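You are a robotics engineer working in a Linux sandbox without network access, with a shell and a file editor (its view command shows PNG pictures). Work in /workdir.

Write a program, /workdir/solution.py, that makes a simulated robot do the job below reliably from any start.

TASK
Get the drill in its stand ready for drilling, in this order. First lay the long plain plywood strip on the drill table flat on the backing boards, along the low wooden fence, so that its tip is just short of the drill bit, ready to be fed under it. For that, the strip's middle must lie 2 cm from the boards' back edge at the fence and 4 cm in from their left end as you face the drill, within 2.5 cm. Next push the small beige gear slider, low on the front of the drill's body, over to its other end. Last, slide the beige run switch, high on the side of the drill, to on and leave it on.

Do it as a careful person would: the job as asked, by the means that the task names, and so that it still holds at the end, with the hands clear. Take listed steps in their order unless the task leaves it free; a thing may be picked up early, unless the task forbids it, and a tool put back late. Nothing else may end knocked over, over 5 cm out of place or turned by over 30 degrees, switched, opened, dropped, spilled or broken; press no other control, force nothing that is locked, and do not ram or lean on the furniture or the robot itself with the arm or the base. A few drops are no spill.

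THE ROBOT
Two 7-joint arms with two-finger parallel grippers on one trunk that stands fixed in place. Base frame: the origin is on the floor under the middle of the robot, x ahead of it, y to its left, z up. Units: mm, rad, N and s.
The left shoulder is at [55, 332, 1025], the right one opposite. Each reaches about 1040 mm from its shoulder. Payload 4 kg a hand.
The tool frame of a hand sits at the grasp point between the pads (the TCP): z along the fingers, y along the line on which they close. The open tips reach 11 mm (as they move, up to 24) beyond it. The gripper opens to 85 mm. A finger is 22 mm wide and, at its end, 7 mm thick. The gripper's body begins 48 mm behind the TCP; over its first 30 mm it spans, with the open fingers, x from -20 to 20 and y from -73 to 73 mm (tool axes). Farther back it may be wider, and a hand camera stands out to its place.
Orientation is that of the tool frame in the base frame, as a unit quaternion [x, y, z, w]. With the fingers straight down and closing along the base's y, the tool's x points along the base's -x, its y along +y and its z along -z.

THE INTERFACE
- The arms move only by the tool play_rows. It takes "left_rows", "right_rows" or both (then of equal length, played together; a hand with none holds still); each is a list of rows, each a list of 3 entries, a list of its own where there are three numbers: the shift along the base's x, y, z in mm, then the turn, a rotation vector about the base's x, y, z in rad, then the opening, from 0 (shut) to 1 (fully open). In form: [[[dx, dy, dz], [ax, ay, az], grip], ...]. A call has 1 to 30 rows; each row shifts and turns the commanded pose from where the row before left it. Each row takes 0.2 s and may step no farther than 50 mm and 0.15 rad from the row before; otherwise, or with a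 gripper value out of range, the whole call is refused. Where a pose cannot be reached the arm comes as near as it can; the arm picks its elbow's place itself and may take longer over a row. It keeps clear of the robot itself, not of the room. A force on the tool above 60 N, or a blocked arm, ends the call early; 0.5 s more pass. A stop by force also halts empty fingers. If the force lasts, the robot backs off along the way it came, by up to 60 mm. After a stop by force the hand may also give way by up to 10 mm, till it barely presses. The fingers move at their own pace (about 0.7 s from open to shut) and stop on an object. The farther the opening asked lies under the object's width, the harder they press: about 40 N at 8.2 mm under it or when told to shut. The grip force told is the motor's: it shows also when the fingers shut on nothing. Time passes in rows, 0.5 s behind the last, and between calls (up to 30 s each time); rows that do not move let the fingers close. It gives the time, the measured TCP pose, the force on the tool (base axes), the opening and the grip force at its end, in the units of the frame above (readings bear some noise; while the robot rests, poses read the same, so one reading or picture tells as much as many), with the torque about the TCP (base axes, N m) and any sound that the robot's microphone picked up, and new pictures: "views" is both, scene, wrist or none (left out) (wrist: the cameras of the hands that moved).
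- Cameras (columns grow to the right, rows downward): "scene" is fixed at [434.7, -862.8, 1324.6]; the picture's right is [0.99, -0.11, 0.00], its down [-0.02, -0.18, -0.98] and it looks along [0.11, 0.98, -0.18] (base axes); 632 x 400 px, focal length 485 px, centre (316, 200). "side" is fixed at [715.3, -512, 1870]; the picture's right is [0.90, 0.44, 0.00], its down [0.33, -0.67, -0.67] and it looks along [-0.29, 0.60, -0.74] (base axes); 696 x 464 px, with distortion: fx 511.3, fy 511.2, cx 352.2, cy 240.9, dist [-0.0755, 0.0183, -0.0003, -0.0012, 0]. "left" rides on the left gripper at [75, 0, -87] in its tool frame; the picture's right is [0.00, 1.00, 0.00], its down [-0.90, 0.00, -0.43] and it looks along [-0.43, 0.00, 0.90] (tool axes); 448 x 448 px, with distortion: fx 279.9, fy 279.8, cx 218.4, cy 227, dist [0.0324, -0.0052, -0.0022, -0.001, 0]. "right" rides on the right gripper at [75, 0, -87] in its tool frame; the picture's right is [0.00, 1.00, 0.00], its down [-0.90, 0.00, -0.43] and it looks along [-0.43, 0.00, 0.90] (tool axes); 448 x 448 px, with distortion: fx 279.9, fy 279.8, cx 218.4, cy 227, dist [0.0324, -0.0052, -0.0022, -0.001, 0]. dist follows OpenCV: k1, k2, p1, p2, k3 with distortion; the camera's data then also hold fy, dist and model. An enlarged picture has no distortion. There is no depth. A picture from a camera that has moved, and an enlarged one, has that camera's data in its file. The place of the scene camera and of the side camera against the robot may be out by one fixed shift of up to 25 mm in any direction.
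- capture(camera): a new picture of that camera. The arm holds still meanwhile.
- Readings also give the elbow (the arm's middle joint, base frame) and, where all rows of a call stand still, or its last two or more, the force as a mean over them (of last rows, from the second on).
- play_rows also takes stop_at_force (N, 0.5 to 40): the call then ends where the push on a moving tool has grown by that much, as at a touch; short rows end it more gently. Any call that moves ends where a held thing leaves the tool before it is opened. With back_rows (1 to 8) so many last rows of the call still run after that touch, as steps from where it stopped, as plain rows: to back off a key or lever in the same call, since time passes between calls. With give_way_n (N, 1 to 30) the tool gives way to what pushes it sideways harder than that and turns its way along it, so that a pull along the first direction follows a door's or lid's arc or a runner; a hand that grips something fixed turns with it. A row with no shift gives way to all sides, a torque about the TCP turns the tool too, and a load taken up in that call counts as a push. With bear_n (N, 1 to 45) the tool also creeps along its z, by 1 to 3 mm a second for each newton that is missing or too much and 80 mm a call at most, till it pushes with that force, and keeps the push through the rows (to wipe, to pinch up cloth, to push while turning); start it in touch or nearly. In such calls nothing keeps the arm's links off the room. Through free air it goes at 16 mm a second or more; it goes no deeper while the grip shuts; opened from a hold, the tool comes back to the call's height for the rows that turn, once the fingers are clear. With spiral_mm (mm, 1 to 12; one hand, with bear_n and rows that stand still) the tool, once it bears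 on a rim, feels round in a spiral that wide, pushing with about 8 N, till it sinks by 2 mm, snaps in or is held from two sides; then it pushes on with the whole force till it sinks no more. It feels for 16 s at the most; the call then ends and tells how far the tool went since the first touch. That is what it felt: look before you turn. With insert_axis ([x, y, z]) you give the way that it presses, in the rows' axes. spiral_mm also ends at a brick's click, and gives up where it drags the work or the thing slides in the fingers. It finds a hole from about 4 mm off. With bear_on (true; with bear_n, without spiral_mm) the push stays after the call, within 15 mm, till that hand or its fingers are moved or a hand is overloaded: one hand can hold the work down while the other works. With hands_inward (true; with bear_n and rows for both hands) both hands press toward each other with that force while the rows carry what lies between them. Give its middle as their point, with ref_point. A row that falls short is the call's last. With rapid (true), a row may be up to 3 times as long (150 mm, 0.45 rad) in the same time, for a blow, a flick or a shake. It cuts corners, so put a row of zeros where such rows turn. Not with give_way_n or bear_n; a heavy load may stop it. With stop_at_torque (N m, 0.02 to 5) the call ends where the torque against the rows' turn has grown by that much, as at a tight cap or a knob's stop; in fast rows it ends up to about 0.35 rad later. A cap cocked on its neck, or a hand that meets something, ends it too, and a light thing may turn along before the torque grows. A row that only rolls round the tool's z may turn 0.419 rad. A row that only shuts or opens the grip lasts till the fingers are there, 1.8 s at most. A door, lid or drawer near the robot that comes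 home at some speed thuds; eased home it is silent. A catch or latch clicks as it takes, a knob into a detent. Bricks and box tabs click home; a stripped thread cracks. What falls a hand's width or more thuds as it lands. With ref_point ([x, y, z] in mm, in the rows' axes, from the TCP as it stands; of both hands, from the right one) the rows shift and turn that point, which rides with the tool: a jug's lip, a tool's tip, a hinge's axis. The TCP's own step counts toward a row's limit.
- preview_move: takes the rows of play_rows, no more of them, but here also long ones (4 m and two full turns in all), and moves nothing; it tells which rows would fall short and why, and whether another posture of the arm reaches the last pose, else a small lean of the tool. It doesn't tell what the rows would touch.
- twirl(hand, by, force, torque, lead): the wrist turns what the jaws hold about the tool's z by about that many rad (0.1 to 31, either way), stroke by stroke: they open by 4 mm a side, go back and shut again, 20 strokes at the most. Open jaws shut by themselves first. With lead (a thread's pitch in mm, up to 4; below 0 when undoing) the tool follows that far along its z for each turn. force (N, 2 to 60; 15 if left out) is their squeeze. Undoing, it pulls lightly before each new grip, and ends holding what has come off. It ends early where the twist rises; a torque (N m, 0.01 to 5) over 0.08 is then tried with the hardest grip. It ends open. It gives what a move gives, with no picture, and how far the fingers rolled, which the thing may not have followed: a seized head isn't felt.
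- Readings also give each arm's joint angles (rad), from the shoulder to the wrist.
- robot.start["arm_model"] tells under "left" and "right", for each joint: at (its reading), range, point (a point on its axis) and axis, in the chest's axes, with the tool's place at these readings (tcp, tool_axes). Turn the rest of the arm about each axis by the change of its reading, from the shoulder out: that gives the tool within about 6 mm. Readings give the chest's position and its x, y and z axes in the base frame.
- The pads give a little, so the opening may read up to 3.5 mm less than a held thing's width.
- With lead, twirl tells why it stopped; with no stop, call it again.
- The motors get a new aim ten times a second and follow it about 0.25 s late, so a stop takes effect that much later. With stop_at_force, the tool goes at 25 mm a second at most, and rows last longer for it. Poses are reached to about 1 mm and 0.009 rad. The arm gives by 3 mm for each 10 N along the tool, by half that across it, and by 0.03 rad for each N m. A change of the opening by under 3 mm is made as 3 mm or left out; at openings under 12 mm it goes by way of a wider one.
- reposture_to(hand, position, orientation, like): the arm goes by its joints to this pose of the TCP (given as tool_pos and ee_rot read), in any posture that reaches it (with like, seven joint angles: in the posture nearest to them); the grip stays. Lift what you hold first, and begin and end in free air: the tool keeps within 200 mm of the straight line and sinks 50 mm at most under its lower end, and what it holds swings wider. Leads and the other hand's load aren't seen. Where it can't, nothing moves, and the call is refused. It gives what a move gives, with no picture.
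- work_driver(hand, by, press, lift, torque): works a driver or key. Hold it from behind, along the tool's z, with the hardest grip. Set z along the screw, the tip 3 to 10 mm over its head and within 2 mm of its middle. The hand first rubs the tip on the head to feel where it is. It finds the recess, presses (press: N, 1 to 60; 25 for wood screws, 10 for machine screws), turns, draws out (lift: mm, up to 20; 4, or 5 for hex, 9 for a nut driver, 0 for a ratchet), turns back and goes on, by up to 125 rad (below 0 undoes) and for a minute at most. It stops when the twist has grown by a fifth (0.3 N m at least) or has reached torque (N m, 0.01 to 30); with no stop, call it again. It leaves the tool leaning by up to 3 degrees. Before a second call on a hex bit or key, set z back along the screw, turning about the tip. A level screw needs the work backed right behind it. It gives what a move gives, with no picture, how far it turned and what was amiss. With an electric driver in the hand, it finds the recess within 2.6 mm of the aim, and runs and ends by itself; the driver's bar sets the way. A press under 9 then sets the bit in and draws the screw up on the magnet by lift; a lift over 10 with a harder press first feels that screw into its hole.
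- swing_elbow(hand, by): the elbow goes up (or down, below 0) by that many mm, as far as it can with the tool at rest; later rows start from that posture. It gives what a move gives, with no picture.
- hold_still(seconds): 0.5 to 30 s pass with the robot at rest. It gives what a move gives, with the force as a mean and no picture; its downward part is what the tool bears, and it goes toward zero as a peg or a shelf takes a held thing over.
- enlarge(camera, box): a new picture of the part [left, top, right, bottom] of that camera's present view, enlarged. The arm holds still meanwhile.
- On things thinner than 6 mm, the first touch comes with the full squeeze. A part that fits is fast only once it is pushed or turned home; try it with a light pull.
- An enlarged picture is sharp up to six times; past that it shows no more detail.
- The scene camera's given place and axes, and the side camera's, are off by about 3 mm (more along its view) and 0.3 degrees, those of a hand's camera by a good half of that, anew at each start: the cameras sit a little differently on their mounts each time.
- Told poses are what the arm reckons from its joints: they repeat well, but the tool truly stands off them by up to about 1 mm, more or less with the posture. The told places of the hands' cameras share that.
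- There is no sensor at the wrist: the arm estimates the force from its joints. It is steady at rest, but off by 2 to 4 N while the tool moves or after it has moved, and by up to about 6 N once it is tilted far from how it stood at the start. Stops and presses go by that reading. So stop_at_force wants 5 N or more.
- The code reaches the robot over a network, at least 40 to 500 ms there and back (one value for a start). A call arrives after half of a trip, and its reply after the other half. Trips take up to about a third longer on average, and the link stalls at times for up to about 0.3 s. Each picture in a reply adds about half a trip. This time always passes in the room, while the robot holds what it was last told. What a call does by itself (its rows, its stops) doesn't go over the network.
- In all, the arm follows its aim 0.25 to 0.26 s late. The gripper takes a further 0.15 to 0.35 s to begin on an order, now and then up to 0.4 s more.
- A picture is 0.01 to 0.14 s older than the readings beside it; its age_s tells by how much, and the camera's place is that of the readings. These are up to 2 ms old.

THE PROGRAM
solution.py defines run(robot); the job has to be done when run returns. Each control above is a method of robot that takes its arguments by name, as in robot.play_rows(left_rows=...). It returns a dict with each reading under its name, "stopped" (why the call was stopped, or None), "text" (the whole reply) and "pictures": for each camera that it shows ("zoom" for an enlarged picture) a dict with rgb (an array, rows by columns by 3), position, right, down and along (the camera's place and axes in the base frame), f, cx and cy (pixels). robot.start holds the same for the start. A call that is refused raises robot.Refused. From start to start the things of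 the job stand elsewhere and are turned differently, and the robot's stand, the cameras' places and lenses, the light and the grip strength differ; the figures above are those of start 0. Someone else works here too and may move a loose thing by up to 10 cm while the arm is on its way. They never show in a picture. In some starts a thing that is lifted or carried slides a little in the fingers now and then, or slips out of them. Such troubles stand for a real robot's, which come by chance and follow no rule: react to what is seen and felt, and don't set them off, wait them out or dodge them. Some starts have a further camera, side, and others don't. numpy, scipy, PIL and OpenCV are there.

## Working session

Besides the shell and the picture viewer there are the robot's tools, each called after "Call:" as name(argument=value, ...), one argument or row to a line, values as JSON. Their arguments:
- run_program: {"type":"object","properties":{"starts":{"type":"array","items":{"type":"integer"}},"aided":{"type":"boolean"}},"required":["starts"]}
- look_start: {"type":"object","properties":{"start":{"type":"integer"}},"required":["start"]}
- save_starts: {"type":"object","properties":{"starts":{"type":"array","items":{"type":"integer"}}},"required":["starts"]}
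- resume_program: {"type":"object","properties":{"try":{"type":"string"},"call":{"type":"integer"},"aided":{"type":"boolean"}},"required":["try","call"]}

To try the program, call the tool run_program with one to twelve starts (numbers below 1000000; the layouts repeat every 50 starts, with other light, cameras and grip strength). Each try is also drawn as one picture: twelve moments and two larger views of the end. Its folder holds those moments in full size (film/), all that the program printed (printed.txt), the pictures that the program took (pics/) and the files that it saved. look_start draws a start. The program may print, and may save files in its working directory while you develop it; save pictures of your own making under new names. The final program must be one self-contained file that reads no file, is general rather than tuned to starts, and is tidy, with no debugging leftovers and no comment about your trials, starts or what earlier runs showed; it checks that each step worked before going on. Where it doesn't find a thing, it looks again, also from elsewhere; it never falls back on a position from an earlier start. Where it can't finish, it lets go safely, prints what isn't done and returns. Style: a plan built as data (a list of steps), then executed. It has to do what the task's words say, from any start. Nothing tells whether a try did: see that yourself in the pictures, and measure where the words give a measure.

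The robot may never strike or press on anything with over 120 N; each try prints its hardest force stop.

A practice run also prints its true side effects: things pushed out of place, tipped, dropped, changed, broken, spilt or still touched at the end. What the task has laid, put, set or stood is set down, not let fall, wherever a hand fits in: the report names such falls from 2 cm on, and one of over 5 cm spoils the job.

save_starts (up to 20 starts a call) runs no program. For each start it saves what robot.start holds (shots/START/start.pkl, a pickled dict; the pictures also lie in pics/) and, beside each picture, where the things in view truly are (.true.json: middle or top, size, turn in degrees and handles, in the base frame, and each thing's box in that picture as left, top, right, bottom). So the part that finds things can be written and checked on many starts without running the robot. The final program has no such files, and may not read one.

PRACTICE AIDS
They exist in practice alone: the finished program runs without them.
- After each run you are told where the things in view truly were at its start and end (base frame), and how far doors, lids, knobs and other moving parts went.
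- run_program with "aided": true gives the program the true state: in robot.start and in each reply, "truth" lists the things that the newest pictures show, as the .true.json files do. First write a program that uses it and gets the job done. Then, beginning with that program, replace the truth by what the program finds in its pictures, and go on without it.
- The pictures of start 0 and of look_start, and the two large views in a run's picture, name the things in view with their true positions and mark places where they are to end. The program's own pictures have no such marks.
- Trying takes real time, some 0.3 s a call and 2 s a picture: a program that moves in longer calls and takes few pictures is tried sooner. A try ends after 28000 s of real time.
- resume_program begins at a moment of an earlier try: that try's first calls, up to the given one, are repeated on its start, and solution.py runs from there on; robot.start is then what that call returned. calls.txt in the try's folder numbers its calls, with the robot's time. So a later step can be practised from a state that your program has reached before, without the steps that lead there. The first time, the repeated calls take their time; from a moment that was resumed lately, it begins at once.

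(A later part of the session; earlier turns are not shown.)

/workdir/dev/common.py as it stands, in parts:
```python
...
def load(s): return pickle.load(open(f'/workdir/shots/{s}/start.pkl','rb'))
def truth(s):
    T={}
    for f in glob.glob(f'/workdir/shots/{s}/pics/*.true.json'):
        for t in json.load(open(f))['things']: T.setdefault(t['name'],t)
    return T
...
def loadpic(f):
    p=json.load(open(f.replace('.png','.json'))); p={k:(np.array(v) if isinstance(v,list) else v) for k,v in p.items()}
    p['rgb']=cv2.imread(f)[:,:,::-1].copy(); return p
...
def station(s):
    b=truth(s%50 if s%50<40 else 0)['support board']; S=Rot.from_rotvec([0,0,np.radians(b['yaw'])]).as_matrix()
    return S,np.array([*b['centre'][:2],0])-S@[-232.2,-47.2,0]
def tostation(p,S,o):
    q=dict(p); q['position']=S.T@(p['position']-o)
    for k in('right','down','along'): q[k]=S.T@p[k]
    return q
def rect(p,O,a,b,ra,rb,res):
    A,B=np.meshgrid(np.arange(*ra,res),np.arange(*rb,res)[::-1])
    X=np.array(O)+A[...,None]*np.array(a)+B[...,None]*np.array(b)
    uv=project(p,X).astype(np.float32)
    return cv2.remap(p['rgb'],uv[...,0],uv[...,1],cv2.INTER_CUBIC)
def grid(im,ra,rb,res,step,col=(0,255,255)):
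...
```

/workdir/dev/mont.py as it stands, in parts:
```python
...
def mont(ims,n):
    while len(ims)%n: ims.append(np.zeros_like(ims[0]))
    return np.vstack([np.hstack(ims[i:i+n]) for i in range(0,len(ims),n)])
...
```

View /workdir/dev/a.png

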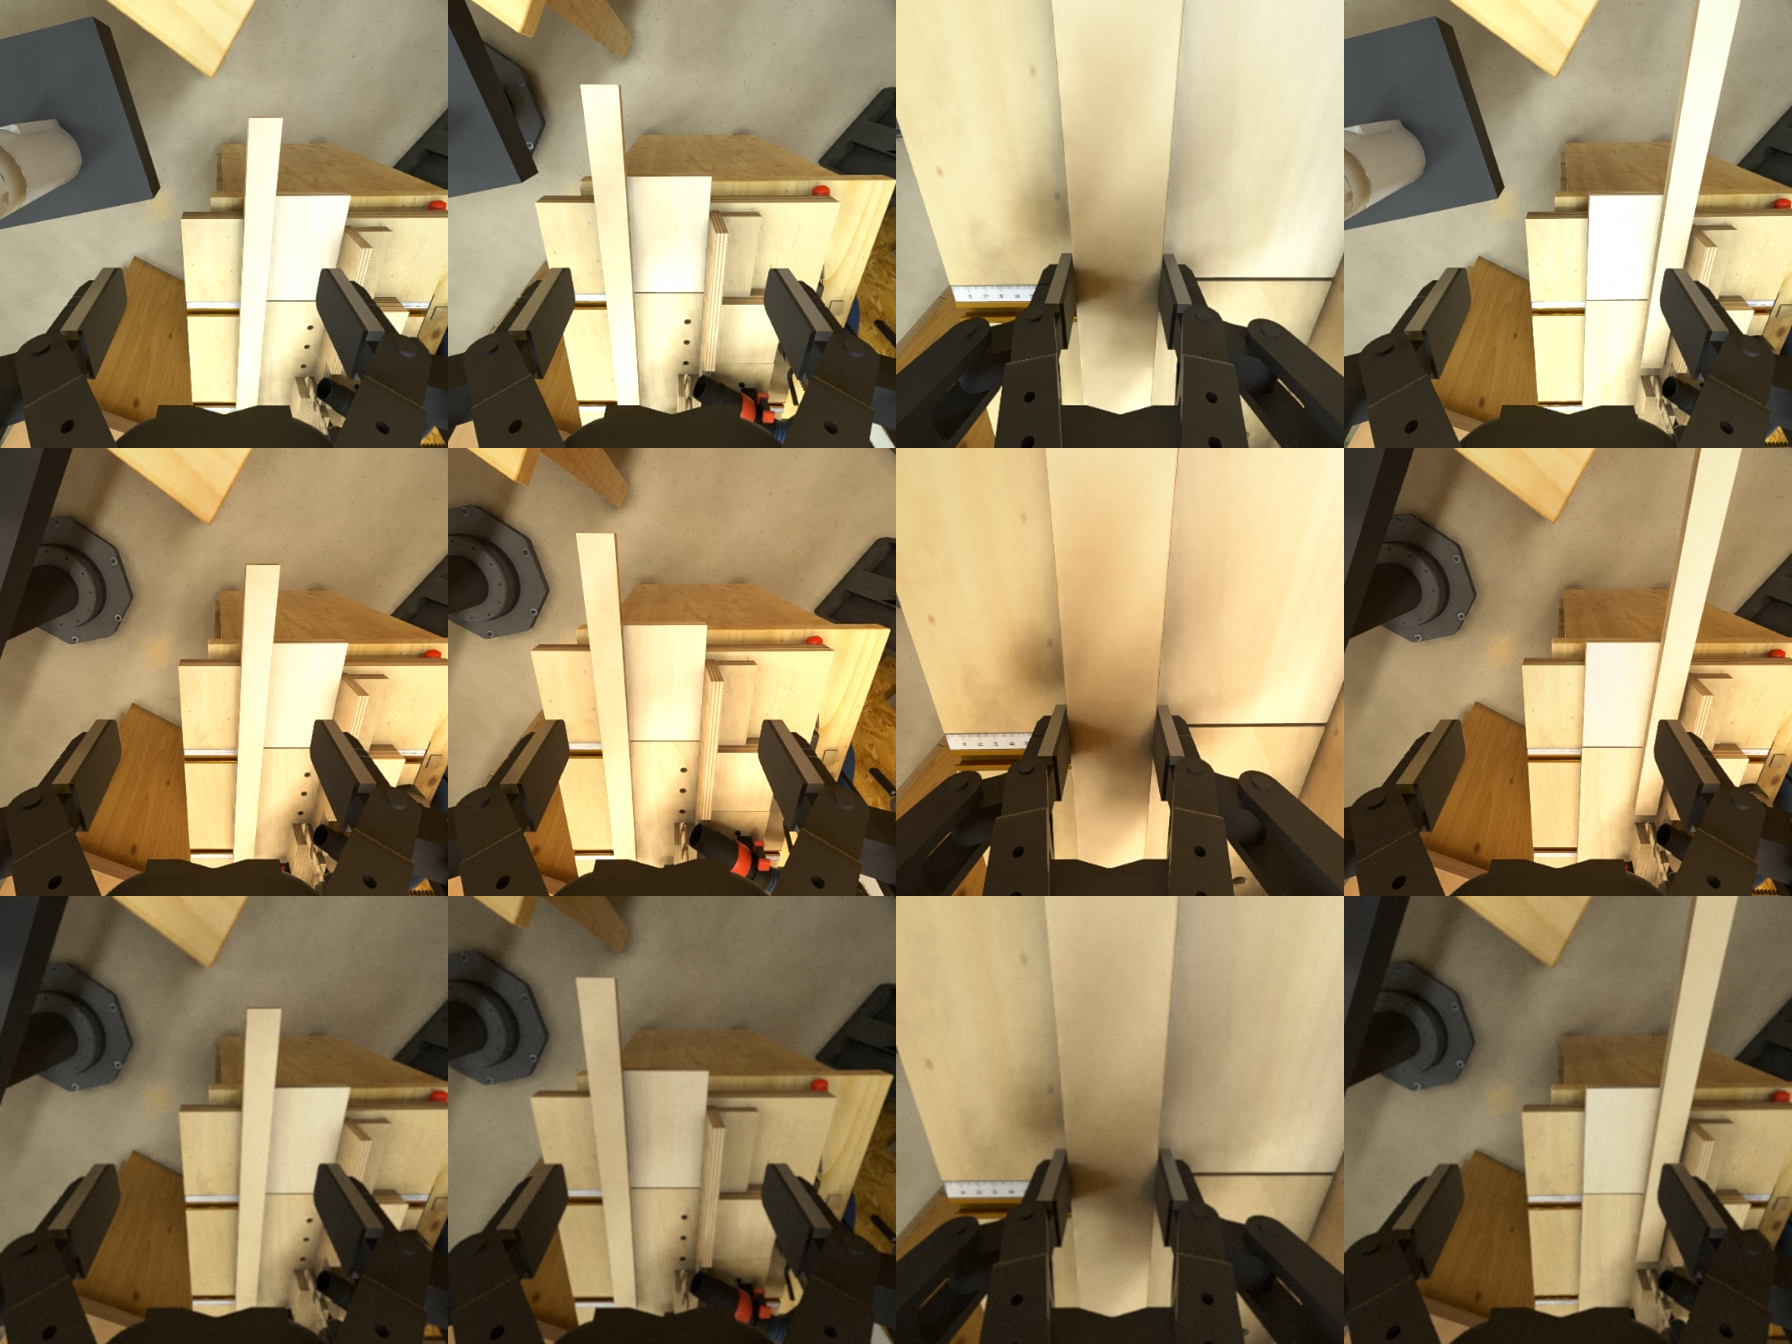

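```bash
cd /workdir; ls; ls dev runs; cat solution.py; cat dev/common.py dev/kin.py dev/explib.py dev/show.py dev/mont.py
```

```text
dev
pics
runs
shots
solution.py
start0
dev:
__pycache__
a.png
b.png
common.py
explib.py
kin.py
m_left.png
m_scene.png
m_side.png
man.py
man2.py
mont.py
show.png
show.py
summ.py

runs:
003_start0
004_start0
005_start0
006_start1
006_start11
006_start12
006_start13
006_start2
006_start3
006_start4
006_start5
006_start6
006_start7
006_start8
006_start9
import sys; sys.path.insert(0,'/workdir/dev')
from explib import *
import json
def dirn(n,side,swing,tilt):
    a,b=np.radians([swing,tilt]); return -(n*np.cos(a)+side*np.sin(a))*np.cos(b)-Z*np.sin(b)
class H2(H):
    def __init__(s,robot):
        s.r=robot; s.last=robot.start; s.g=1.0; s.arm=Arm(robot.start)
        b={t['name']:t for t in robot.start['truth']}['support board']
        s.S=Rot.from_rotvec([0,0,np.radians(b['yaw'])]).as_matrix(); s.o=np.array([*b['centre'][:2],0])-s.S@[-232.2,-47.2,0]
        s.strip=None; s.see(robot.start)
    def see(s,r):
        for t in r.get('truth',[]):
            if t['name']=='plywood strip':
                s.strip=(s.S.T@(np.array(t['centre'])-s.o),t['yaw']-np.degrees(Rot.from_matrix(s.S).as_rotvec()[2]))
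                print('      strip',s.strip[0].round(),round(s.strip[1]),t['tilt'],t['foot_top_z'])
    def rep(s,tag,p,R):
        L=s.last; print(tag,np.round(s.pose()[0]),(L['stopped'] or '')[:60],np.round(s.S.T@L['left_contact_force'],1),np.round(s.S.T@L['left_torque'],2),L['left_gripper_width'],L['left_grasp_force'],L['clock'])
        for l in L['text'].split('\n'):
            if not l.startswith(('left_','right_','chest','clock','left joints','stopped')): print('   >',l)
        s.see(L)
def run(robot):
    h=H2(robot)
    json.dump({'S':h.S.tolist(),'o':h.o.tolist()},open('station.json','w'))
    D=frame([0,0,-1],[-1,0,0])
    j1=np.arctan2(*(h.o+h.S@[-330,-60,0]-h.arm.pt[1])[[1,0]])
    h.repost([-360,-150,1100],D,[-j1,.4,0,1.4,0,1.4,-2.1]); h.see(robot.capture(camera='left'))
    h.go([-330,-30,1080],D,views='wrist')
    for k in range(3):
        c,a=h.strip; A=Rot.from_rotvec([0,0,np.radians(a)]).as_matrix(); g=c+A@[-15,0,0]; g[2]=868
        h.go(g+[-60,0,150],A@D,g=0.75,views='wrist')
        h.go(g+[0,0,90],A@D,views='wrist')
        h.go(g+[0,0,35],A@D,views='wrist')
        if np.linalg.norm(h.strip[0]-c)<3: break
        h.go([-330,-100,1080],D,views='wrist')
    h.go(g,A@D,step=5,stop_at_force=8,views='wrist')
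    h.go(h.pose()[0],A@D,g=0.3,views='wrist')
    h.go(g+[0,0,14],A@D,step=5,views='wrist')
    h.go([-295,-50,882],D,step=15,views='wrist')
    h.go([-303,-3,882],D,step=10,views='wrist')
    h.go([-293,-3,872],D,step=5,views='wrist')
    h.go([-293,-3,860],D,step=1.5,stop_at_force=6,views='wrist')
    h.go(h.pose()[0],D,g=0.62,views='wrist')
    h.go([-293,-3,930],D,step=15)
    h.go([-360,-150,1100],D,g=1,views='wrist')
    h.go([-440,-60,1100],D,g=1,views='wrist')
import pickle, json, glob, numpy as np, cv2
def load(s): return pickle.load(open(f'/workdir/shots/{s}/start.pkl','rb'))
def truth(s):
    T={}
    for f in glob.glob(f'/workdir/shots/{s}/pics/*.true.json'):
        for t in json.load(open(f))['things']: T.setdefault(t['name'],t)
    return T
from scipy.spatial.transform import Rotation as Rot
def loadpic(f):
    p=json.load(open(f.replace('.png','.json'))); p={k:(np.array(v) if isinstance(v,list) else v) for k,v in p.items()}
    p['rgb']=cv2.imread(f)[:,:,::-1].copy(); return p
def project(p,X):
    d=np.asarray(X,float)-p['position']; z=d@p['along']; x=d@p['right']/z; y=d@p['down']/z
    if p.get('dist') is not None:
        k1,k2,p1,p2,k3=p['dist']; r=x*x+y*y; g=1+r*(k1+r*(k2+r*k3))
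        x,y=x*g+2*p1*x*y+p2*(r+2*x*x),y*g+p1*(r+2*y*y)+2*p2*x*y
    return np.stack([p['cx']+p['f']*x,p['cy']+p.get('fy',p['f'])*y],-1)
def ray(p,uv):
    K=np.array([[p['f'],0,p['cx']],[0,p.get('fy',p['f']),p['cy']],[0,0,1.]])
    n=cv2.undistortPoints(np.array(uv,float).reshape(-1,1,2),K,np.array(p.get('dist',[0]*5),float)).reshape(-1,2)
    d=n[:,:1]*p['right']+n[:,1:]*p['down']+p['along']; return d/np.linalg.norm(d,axis=1)[:,None]
def station(s):
    b=truth(s%50 if s%50<40 else 0)['support board']; S=Rot.from_rotvec([0,0,np.radians(b['yaw'])]).as_matrix()
    return S,np.array([*b['centre'][:2],0])-S@[-232.2,-47.2,0]
def tostation(p,S,o):
    q=dict(p); q['position']=S.T@(p['position']-o)
    for k in('right','down','along'): q[k]=S.T@p[k]
    return q
def rect(p,O,a,b,ra,rb,res):
    A,B=np.meshgrid(np.arange(*ra,res),np.arange(*rb,res)[::-1])
    X=np.array(O)+A[...,None]*np.array(a)+B[...,None]*np.array(b)
    uv=project(p,X).astype(np.float32)
    return cv2.remap(p['rgb'],uv[...,0],uv[...,1],cv2.INTER_CUBIC)
def grid(im,ra,rb,res,step,col=(0,255,255)):
    im=im[:,:,::-1].copy(); H=im.shape[0]
    for a in np.arange(np.ceil(ra[0]/step)*step,ra[1],step):
        x=int(round((a-ra[0])/res)); cv2.putText(im,'%g'%a,(x+2,12),0,0.4,(0,255,0),1)
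        for b in np.arange(np.ceil(rb[0]/step)*step,rb[1],step):
            y=H-1-int(round((b-rb[0])/res)); cv2.drawMarker(im,(x,y),(255,0,0),cv2.MARKER_CROSS,7,1)
    for b in np.arange(np.ceil(rb[0]/step)*step,rb[1],step):
        y=H-1-int(round((b-rb[0])/res)); cv2.putText(im,'%g'%b,(2,y-2),0,0.4,(0,255,0),1)
    return im
import numpy as np
from scipy.spatial.transform import Rotation as Rot
class Arm:
    def __init__(s,start,hand='left'):
        m=start['arm_model'][hand]; C=np.array(start['chest axes']).T; c=np.array(start['chest position'])
        s.at=np.array(m['at']); s.range=np.array(m['range'])
        s.pt=np.array(m['point'])@C.T+c; s.ax=np.array(m['axis'])@C.T
        s.ax/=np.linalg.norm(s.ax,axis=1)[:,None]
        s.tcp=C@np.array(m['tcp'])+c; s.R=Rot.from_matrix(C@np.array(m['tool_axes']).T).as_matrix()
    def fk(s,q):
        R=np.eye(3);t=np.zeros(3);P=[];A=[]
        Rs=Rot.from_rotvec(s.ax*(np.asarray(q)-s.at)[:,None]).as_matrix()
        for i in range(7):
            p=R@s.pt[i]+t; P.append(p);A.append(R@s.ax[i])
            R=R@Rs[i]; t=p-R@s.pt[i]
        return R@s.tcp+t,R@s.R,np.array(P),np.array(A)
    def ik(s,p,R,q,it=60,null=True):
        q=np.array(q,float)
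        for k in range(it):
            t,Rt,P,A=s.fk(q)
            e=np.r_[(p-t)/300,Rot.from_matrix(R@Rt.T).as_rotvec()]
            if np.linalg.norm(e)<1e-3: return q
            J=np.vstack([np.cross(A,t-P).T/300,A.T])
            d=J.T@np.linalg.solve(J@J.T+1e-3*np.eye(6),e)
            d*=min(1,0.4/np.abs(d).max())
            q=q+d
            q[[0,2,4,6]]=(q[[0,2,4,6]]+np.pi)%(2*np.pi)-np.pi
            q=np.clip(q,s.range[:,0],s.range[:,1])
        return None
import numpy as np, sys
sys.path.insert(0,'/workdir/dev')
from kin import Arm
from scipy.spatial.transform import Rotation as Rot
def unit(v): v=np.array(v,float); return v/np.linalg.norm(v)
def frame(z,xhint):
    z=unit(z); x=unit(np.array(xhint)-z*np.dot(xhint,z)); return np.c_[x,np.cross(z,x),z]
n1=np.array([0.437,-0.899,0]); n2=np.array([-0.899,-0.437,0]); Z=np.array([0,0,1.])
class H:
    def __init__(s,robot,start):
        import common
        s.r=robot; s.last=robot.start; s.g=1.0; s.S,s.o=common.station(start); s.arm=Arm(common.load(start))
    def pose(s): return s.S.T@(np.array(s.last['left_tool_pos'])-s.o),s.S.T@Rot.from_quat(s.last['left_ee_rot']).as_matrix()
    def rep(s,tag,p,R):
        p1,R1=s.pose(); L=s.last
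        print(tag,np.round(p,1),'err',np.round(p1-p,1),np.round(Rot.from_matrix(R@R1.T).magnitude(),3),L['stopped'],L['left_joint angles'],'F',np.round(s.S.T@L['left_contact_force'],1),'w',L['left_gripper_width'],'t',L['clock'])
        for l in L['text'].split('\n'):
            if not l.startswith(('left_','right_','chest','clock','left joints')): print('   >',l)
    def go(s,p,R=None,g=None,step=35,**kw):
        p0,R0=s.pose(); g=s.g if g is None else g; s.g=g; R=R0 if R is None else R
        d=s.S@(np.array(p)-p0); w=s.S@Rot.from_matrix(R@R0.T).as_rotvec()
        n=int(max(1,np.ceil(np.linalg.norm(d)/step),np.ceil(np.linalg.norm(w)/0.12)))
        s.last=s.r.play_rows(left_rows=[[(d/n).tolist(),(w/n).tolist(),g]]*n,**kw); s.rep('go',p,R)
        return s.last
    def repost(s,p,R,q0):
        P=s.o+s.S@np.array(p,float); q=s.arm.ik(P,s.S@R,q0)
        s.last=s.r.reposture_to(hand='left',position=P.tolist(),orientation=Rot.from_matrix(s.S@R).as_quat().tolist(),like=q.tolist()); print('like',q.round(2)); s.rep('repost',p,R)
    def look(s,target,dirn,dist,xh,zoom=3,**kw):
        # camera on a line through target along dirn
        C=frame(dirn,xh)  # x = camera up
        cam=np.c_[[0.902,0,0.432],[0,1,0],[-0.432,0,0.902]]
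        R=C@cam.T; p=np.array(target)-unit(dirn)*dist-R@[75,0,-87]
        s.go(p,R,views='wrist',**kw)
        if zoom:
            h=int(224/zoom); s.r.enlarge(camera='left',box=[218-h,227-h,218+h,227+h])
import sys,glob,cv2,numpy as np
from mont import mont
d=sys.argv[1]; pat=sys.argv[2] if len(sys.argv)>2 else '*'; sz=int(sys.argv[3]) if len(sys.argv)>3 else 560; n=int(sys.argv[4]) if len(sys.argv)>4 else 3
fs=sorted(f for p in pat.split(',') for f in glob.glob(f'{d}/pics/{p}.png'))
ims=[]
for f in fs:
    im=cv2.imread(f); k=sz/max(im.shape[:2]); im=cv2.resize(im,None,fx=k,fy=k,interpolation=cv2.INTER_CUBIC if k>1 else cv2.INTER_AREA)
    o=np.zeros((sz,sz,3),np.uint8); o[:im.shape[0],:im.shape[1]]=im[:sz,:sz]
    cv2.putText(o,f.split('/')[-1],(5,20),0,0.6,(0,255,0),2); ims.append(o)
cv2.imwrite('/workdir/dev/show.png',mont(ims,n))
from common import *
import sys
def mont(ims,n):
    while len(ims)%n: ims.append(np.zeros_like(ims[0]))
    return np.vstack([np.hstack(ims[i:i+n]) for i in range(0,len(ims),n)])
if __name__=='__main__':
  for c,sz,n in (('scene',(420,280),4),('side',(420,280),4),('left',(336,336),5)):
    ims=[]
    for s in range(20):
        im=cv2.resize(load(s)['pictures'][c]['rgb'][:,:,::-1],sz,interpolation=cv2.INTER_AREA)
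        cv2.putText(im,str(s),(5,25),0,0.8,(0,255,0),2); ims.append(im)
    cv2.imwrite(f'm_{c}.png',mont(ims,n))
```

View /workdir/dev/m_left.png

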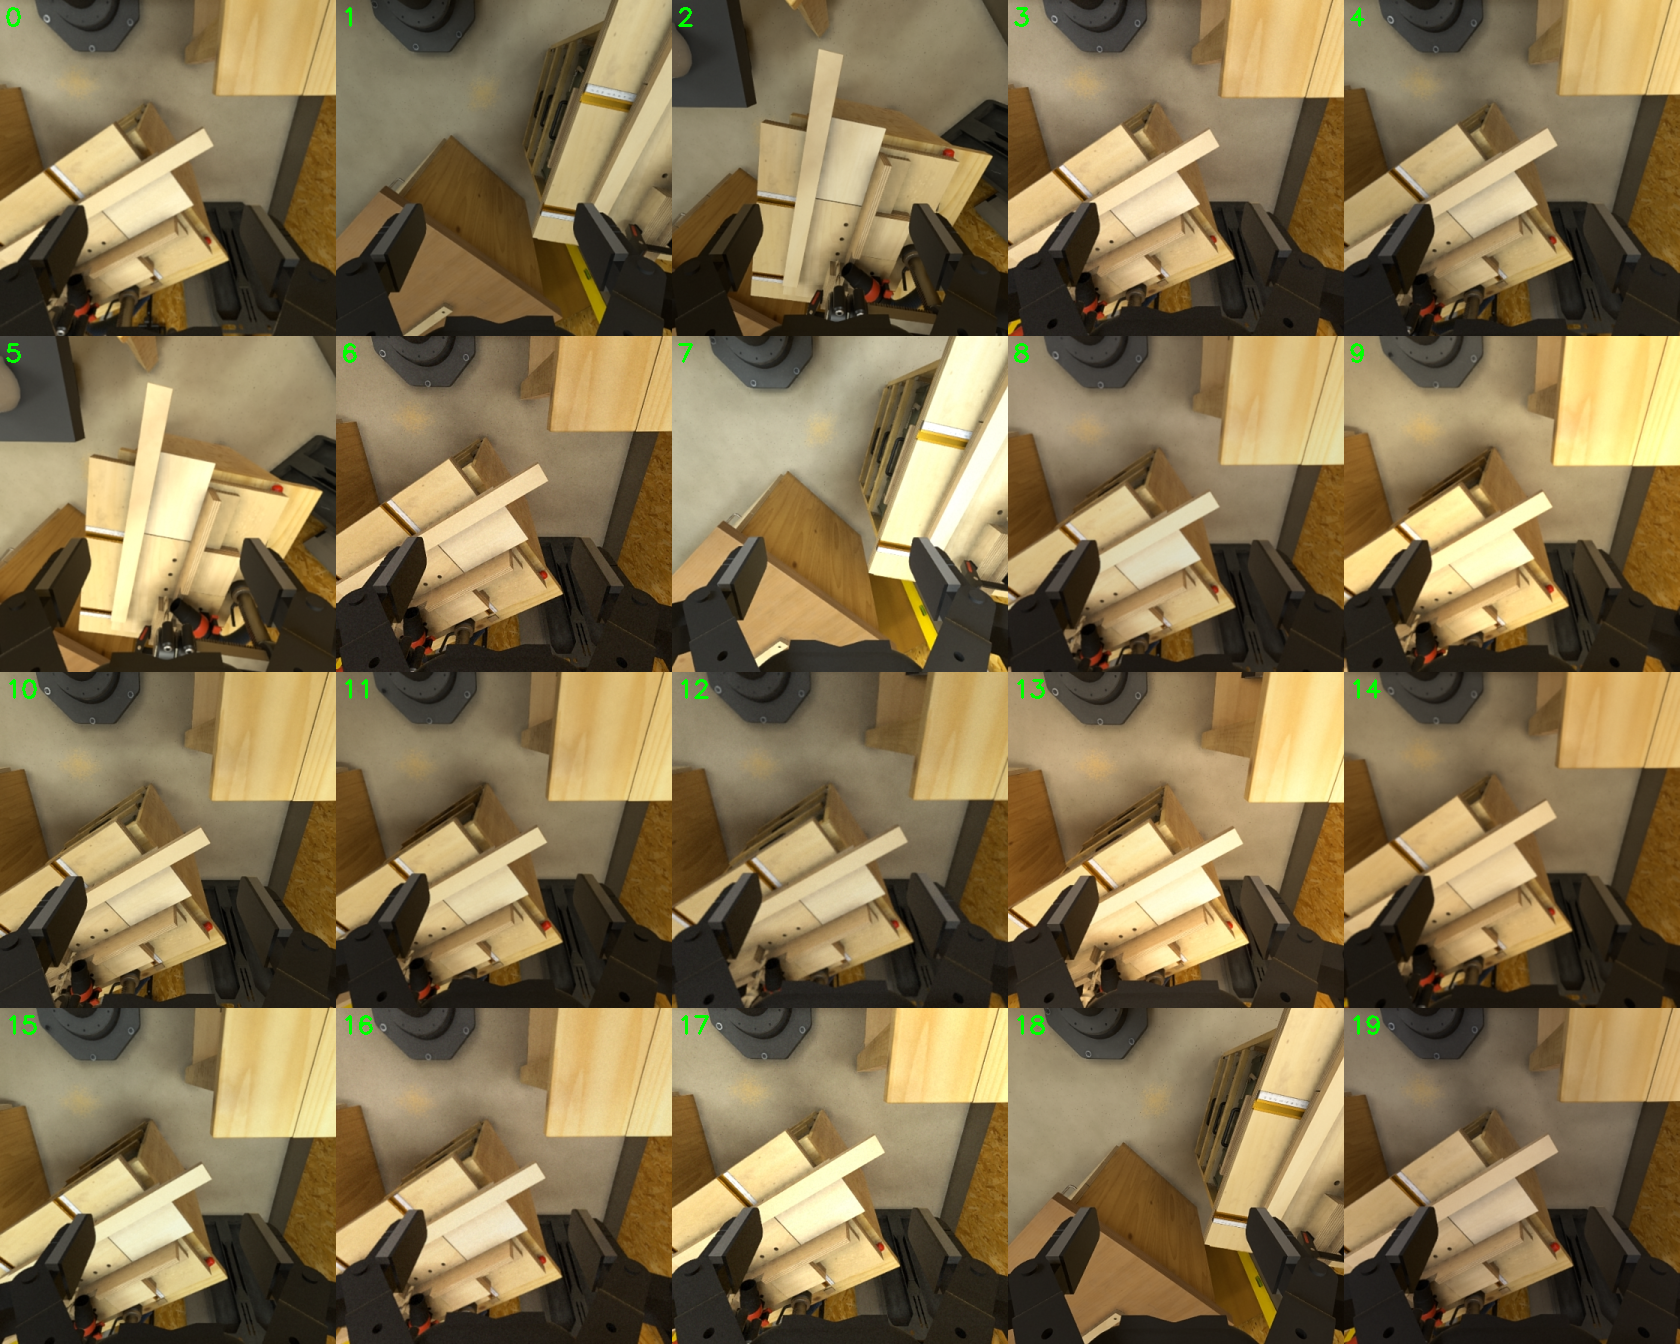

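View /workdir/dev/m_scene.png

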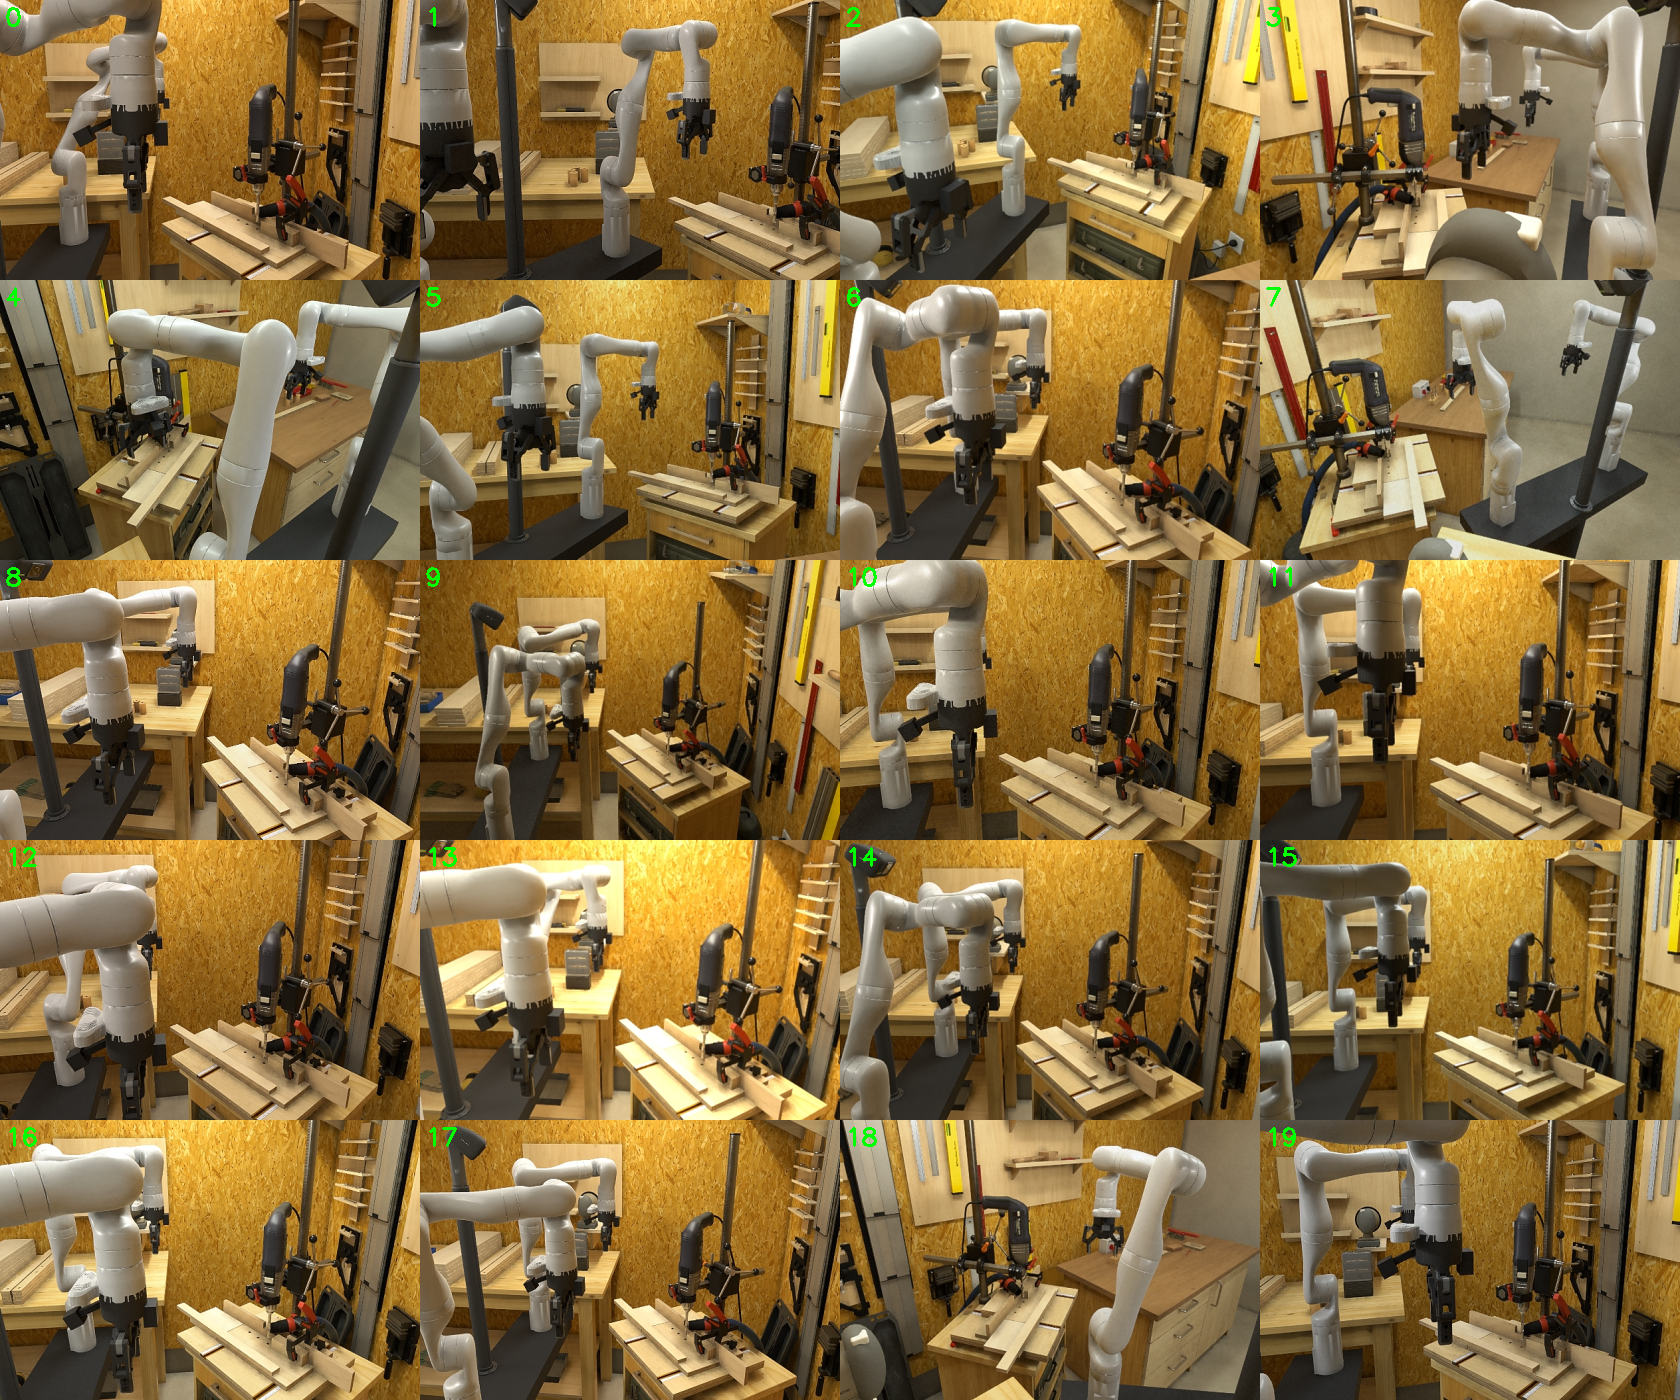

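```bash
cd /workdir/dev; python -c "
from common import *
for s in range(40):
    S,o=station(s); st=load(s); t=truth(s).get('plywood strip')
    print(s,o.round()[:2],round(np.degrees(np.arctan2(S[1,0],S[0,0]))),np.round(st['left_tool_pos']),list(st['pictures']),np.round(st['chest position']), None if t is None else (S.T@(np.array(t['centre'])-o)).round())
"; ls ../runs/006_start1/pics
```

```text
0 [713. 120.] -57 [ 374.  335. 1130.] ['scene', 'right', 'left', 'side'] [  -0.    0. 1025.] [-148.  -99.  850.]
1 [490. 660.] -12 [ 374.  336. 1130.] ['scene', 'right', 'left', 'side'] [   0.   -0. 1025.] [-148.  -99.  850.]
2 [490. 660.] -12 [ 164.  656. 1130.] ['scene', 'right', 'left', 'side'] [  -0.   -0. 1025.] [-148.  -99.  850.]
3 [713. 120.] -57 [ 374.  335. 1129.] ['scene', 'right', 'left', 'side'] [  -0.    0. 1025.] [-148.  -99.  850.]
4 [713. 120.] -57 [ 374.  335. 1130.] ['scene', 'right', 'left', 'side'] [  -0.   -0. 1025.] [-148.  -99.  850.]
5 [490. 660.] -12 [ 163.  656. 1129.] ['scene', 'right', 'left', 'side'] [   0.   -0. 1025.] [-148.  -99.  850.]
6 [713. 120.] -57 [ 373.  336. 1129.] ['scene', 'right', 'left', 'side'] [  -0.    0. 1025.] [-148.  -99.  850.]
7 [490. 660.] -12 [ 373.  335. 1130.] ['scene', 'right', 'left', 'side'] [   0.    0. 1025.] [-148.  -99.  850.]
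8 [763. 120.] -57 [ 374.  335. 1130.] ['scene', 'right', 'left', 'side'] [   0.   -0. 1025.] [-148.  -99.  850.]
9 [763. 120.] -57 [ 374.  335. 1130.] ['scene', 'right', 'left', 'side'] [   0.   -0. 1025.] [-148.  -99.  850.]
10 [763. 120.] -57 [ 374.  335. 1130.] ['scene', 'right', 'left', 'side'] [  -0.    0. 1025.] [-148.  -99.  850.]
11 [763. 120.] -57 [ 374.  336. 1130.] ['scene', 'right', 'left', 'side'] [   0.    0. 1025.] [-148.  -99.  850.]
12 [763. 170.] -57 [ 374.  335. 1130.] ['scene', 'right', 'left', 'side'] [  -0.   -0. 1025.] [-148.  -99.  850.]
13 [763. 170.] -57 [ 373.  336. 1129.] ['scene', 'right', 'left', 'side'] [  -0.    0. 1025.] [-148.  -99.  850.]
14 [713. 120.] -57 [ 374.  335. 1129.] ['scene', 'right', 'left', 'side'] [   0.   -0. 1025.] [-148.  -99.  850.]
15 [763. 120.] -57 [ 374.  336. 1130.] ['scene', 'right', 'left', 'side'] [  -0.   -0. 1025.] [-148.  -99.  850.]
16 [763. 120.] -57 [ 374.  336. 1130.] ['scene', 'right', 'left', 'side'] [  -0.   -0. 1025.] [-148.  -99.  850.]
17 [713. 120.] -57 [ 374.  335. 1130.] ['scene', 'right', 'left', 'side'] [   0.   -0. 1025.] [-148.  -99.  850.]
18 [490. 660.] -12 [ 374.  336. 1129.] ['scene', 'right', 'left', 'side'] [   0.    0. 1025.] [-148.  -99.  850.]
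19 [713. 120.] -57 [ 374.  336. 1129.] ['scene', 'right', 'left', 'side'] [   0.   -0. 1025.] [-148.  -99.  850.]
20 [763. 120.] -57 [ 374.  336. 1130.] ['scene', 'right', 'left', 'side'] [  -0.   -0. 1025.] [-148.  -99.  850.]
21 [763. 120.] -57 [ 374.  334. 1130.] ['scene', 'right', 'left', 'side'] [   0.   -0. 1025.] [-148.  -99.  850.]
22 [763. 120.] -57 [ 374.  336. 1129.] ['scene', 'right', 'left', 'side'] [  -0.   -0. 1025.] [-148.  -99.  850.]
23 [763. 120.] -57 [ 373.  335. 1130.] ['scene', 'right', 'left', 'side'] [  -0.    0. 1025.] [-148.  -99.  850.]
24 [763. 120.] -57 [ 374.  336. 1130.] ['scene', 'right', 'left', 'side'] [  -0.   -0. 1025.] [-148.  -99.  850.]
25 [763. 120.] -57 [ 374.  335. 1130.] ['scene', 'right', 'left', 'side'] [  -0.    0. 1025.] [-148.  -99.  850.]
26 [490. 660.] -12 [ 164.  656. 1130.] ['scene', 'right', 'left', 'side'] [   0.    0. 1025.] [-148.  -99.  850.]
27 [763. 120.] -57 [ 374.  335. 1129.] ['scene', 'right', 'left', 'side'] [  -0.   -0. 1025.] [-148.  -99.  850.]
28 [763. 120.] -57 [ 374.  336. 1129.] ['scene', 'right', 'left', 'side'] [  -0.   -0. 1025.] [-148.  -99.  850.]
29 [763. 120.] -57 [ 374.  335. 1130.] ['scene', 'right', 'left', 'side'] [   0.   -0. 1025.] [-148.  -99.  850.]
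30 [763. 120.] -57 [ 374.  335. 1129.] ['scene', 'right', 'left', 'side'] [  -0.    0. 1025.] [-148.  -99.  850.]
31 [713. 120.] -57 [ 374.  336. 1129.] ['scene', 'right', 'left', 'side'] [  -0.   -0. 1025.] [-148.  -99.  850.]
32 [490. 660.] -12 [ 164.  655. 1129.] ['scene', 'right', 'left', 'side'] [  -0.    0. 1025.] [-148.  -99.  850.]
33 [713. 120.] -57 [ 374.  335. 1129.] ['scene', 'right', 'left', 'side'] [   0.    0. 1025.] [-148.  -99.  850.]
34 [763. 120.] -57 [ 374.  335. 1130.] ['scene', 'right', 'left', 'side'] [  -0.    0. 1025.] [-148.  -99.  850.]
35 [763. 120.] -57 [ 374.  336. 1130.] ['scene', 'right', 'left', 'side'] [  -0.   -0. 1025.] [-148.  -99.  850.]
36 [763. 120.] -57 [ 374.  335. 1129.] ['scene', 'right', 'left', 'side'] [  -0.   -0. 1025.] [-148.  -99.  850.]
37 [763. 120.] -57 [ 374.  336. 1129.] ['scene', 'right', 'left', 'side'] [  -0.   -0. 1025.] [-148.  -99.  850.]
38 [763. 120.] -57 [ 373.  336. 1129.] ['scene', 'right', 'left', 'side'] [   0.    0. 1025.] [-148.  -99.  850.]
39 [763. 120.] -57 [ 374.  335. 1129.] ['scene', 'right', 'left', 'side'] [  -0.    0. 1025.] [-148.  -99.  850.]
000_left.json
000_left.png
000_right.json
000_right.png
000_scene.json
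000_scene.png
000_side.json
000_side.png
003_left.json
003_left.png
004_left.json
004_left.png
005_left.json
005_left.png
006_left.json
006_left.png
007_left.json
007_left.png
009_left.json
009_left.png
010_left.json
010_left.png
011_left.json
011_left.png
012_left.json
012_left.png
014_left.json
014_left.png
015_left.json
015_left.png
016_left.json
016_left.png
017_left.json
017_left.png
020_left.json
020_left.png
021_left.json
021_left.png
```

```bash
cd /workdir/dev; cat > rv.py <<'E'
from common import *
from mont import mont
import sys
def runpic(s,k,run='006'):
    d=f'/workdir/runs/{run}_start{s}'; j=json.load(open(d+'/station.json'))
    return tostation(loadpic(f'{d}/pics/{k:03d}_left.png'),np.array(j['S']),np.array(j['o']))
if __name__=='__main__':
    ims=[]
    for s,k in((2,3),(2,20),(4,4),(4,21)):
        p=runpic(s,k); ra=(-560,260); rb=(-280,260)
        ims.append(grid(rect(p,[0,0,843],[1,0,0],[0,1,0],ra,rb,1.0),ra,rb,1.0,50))
    cv2.imwrite('a.png',mont(ims,2))
    ims=[]
    for s,k in((2,3),(2,4),(2,20),(2,21),(7,3),(7,4),(12,3),(12,4)):
        ims.append(runpic(s,k)['rgb'][:,:,::-1])
    cv2.imwrite('b.png',mont(ims,4))
E
python rv.py
```

```text
(no output)
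```

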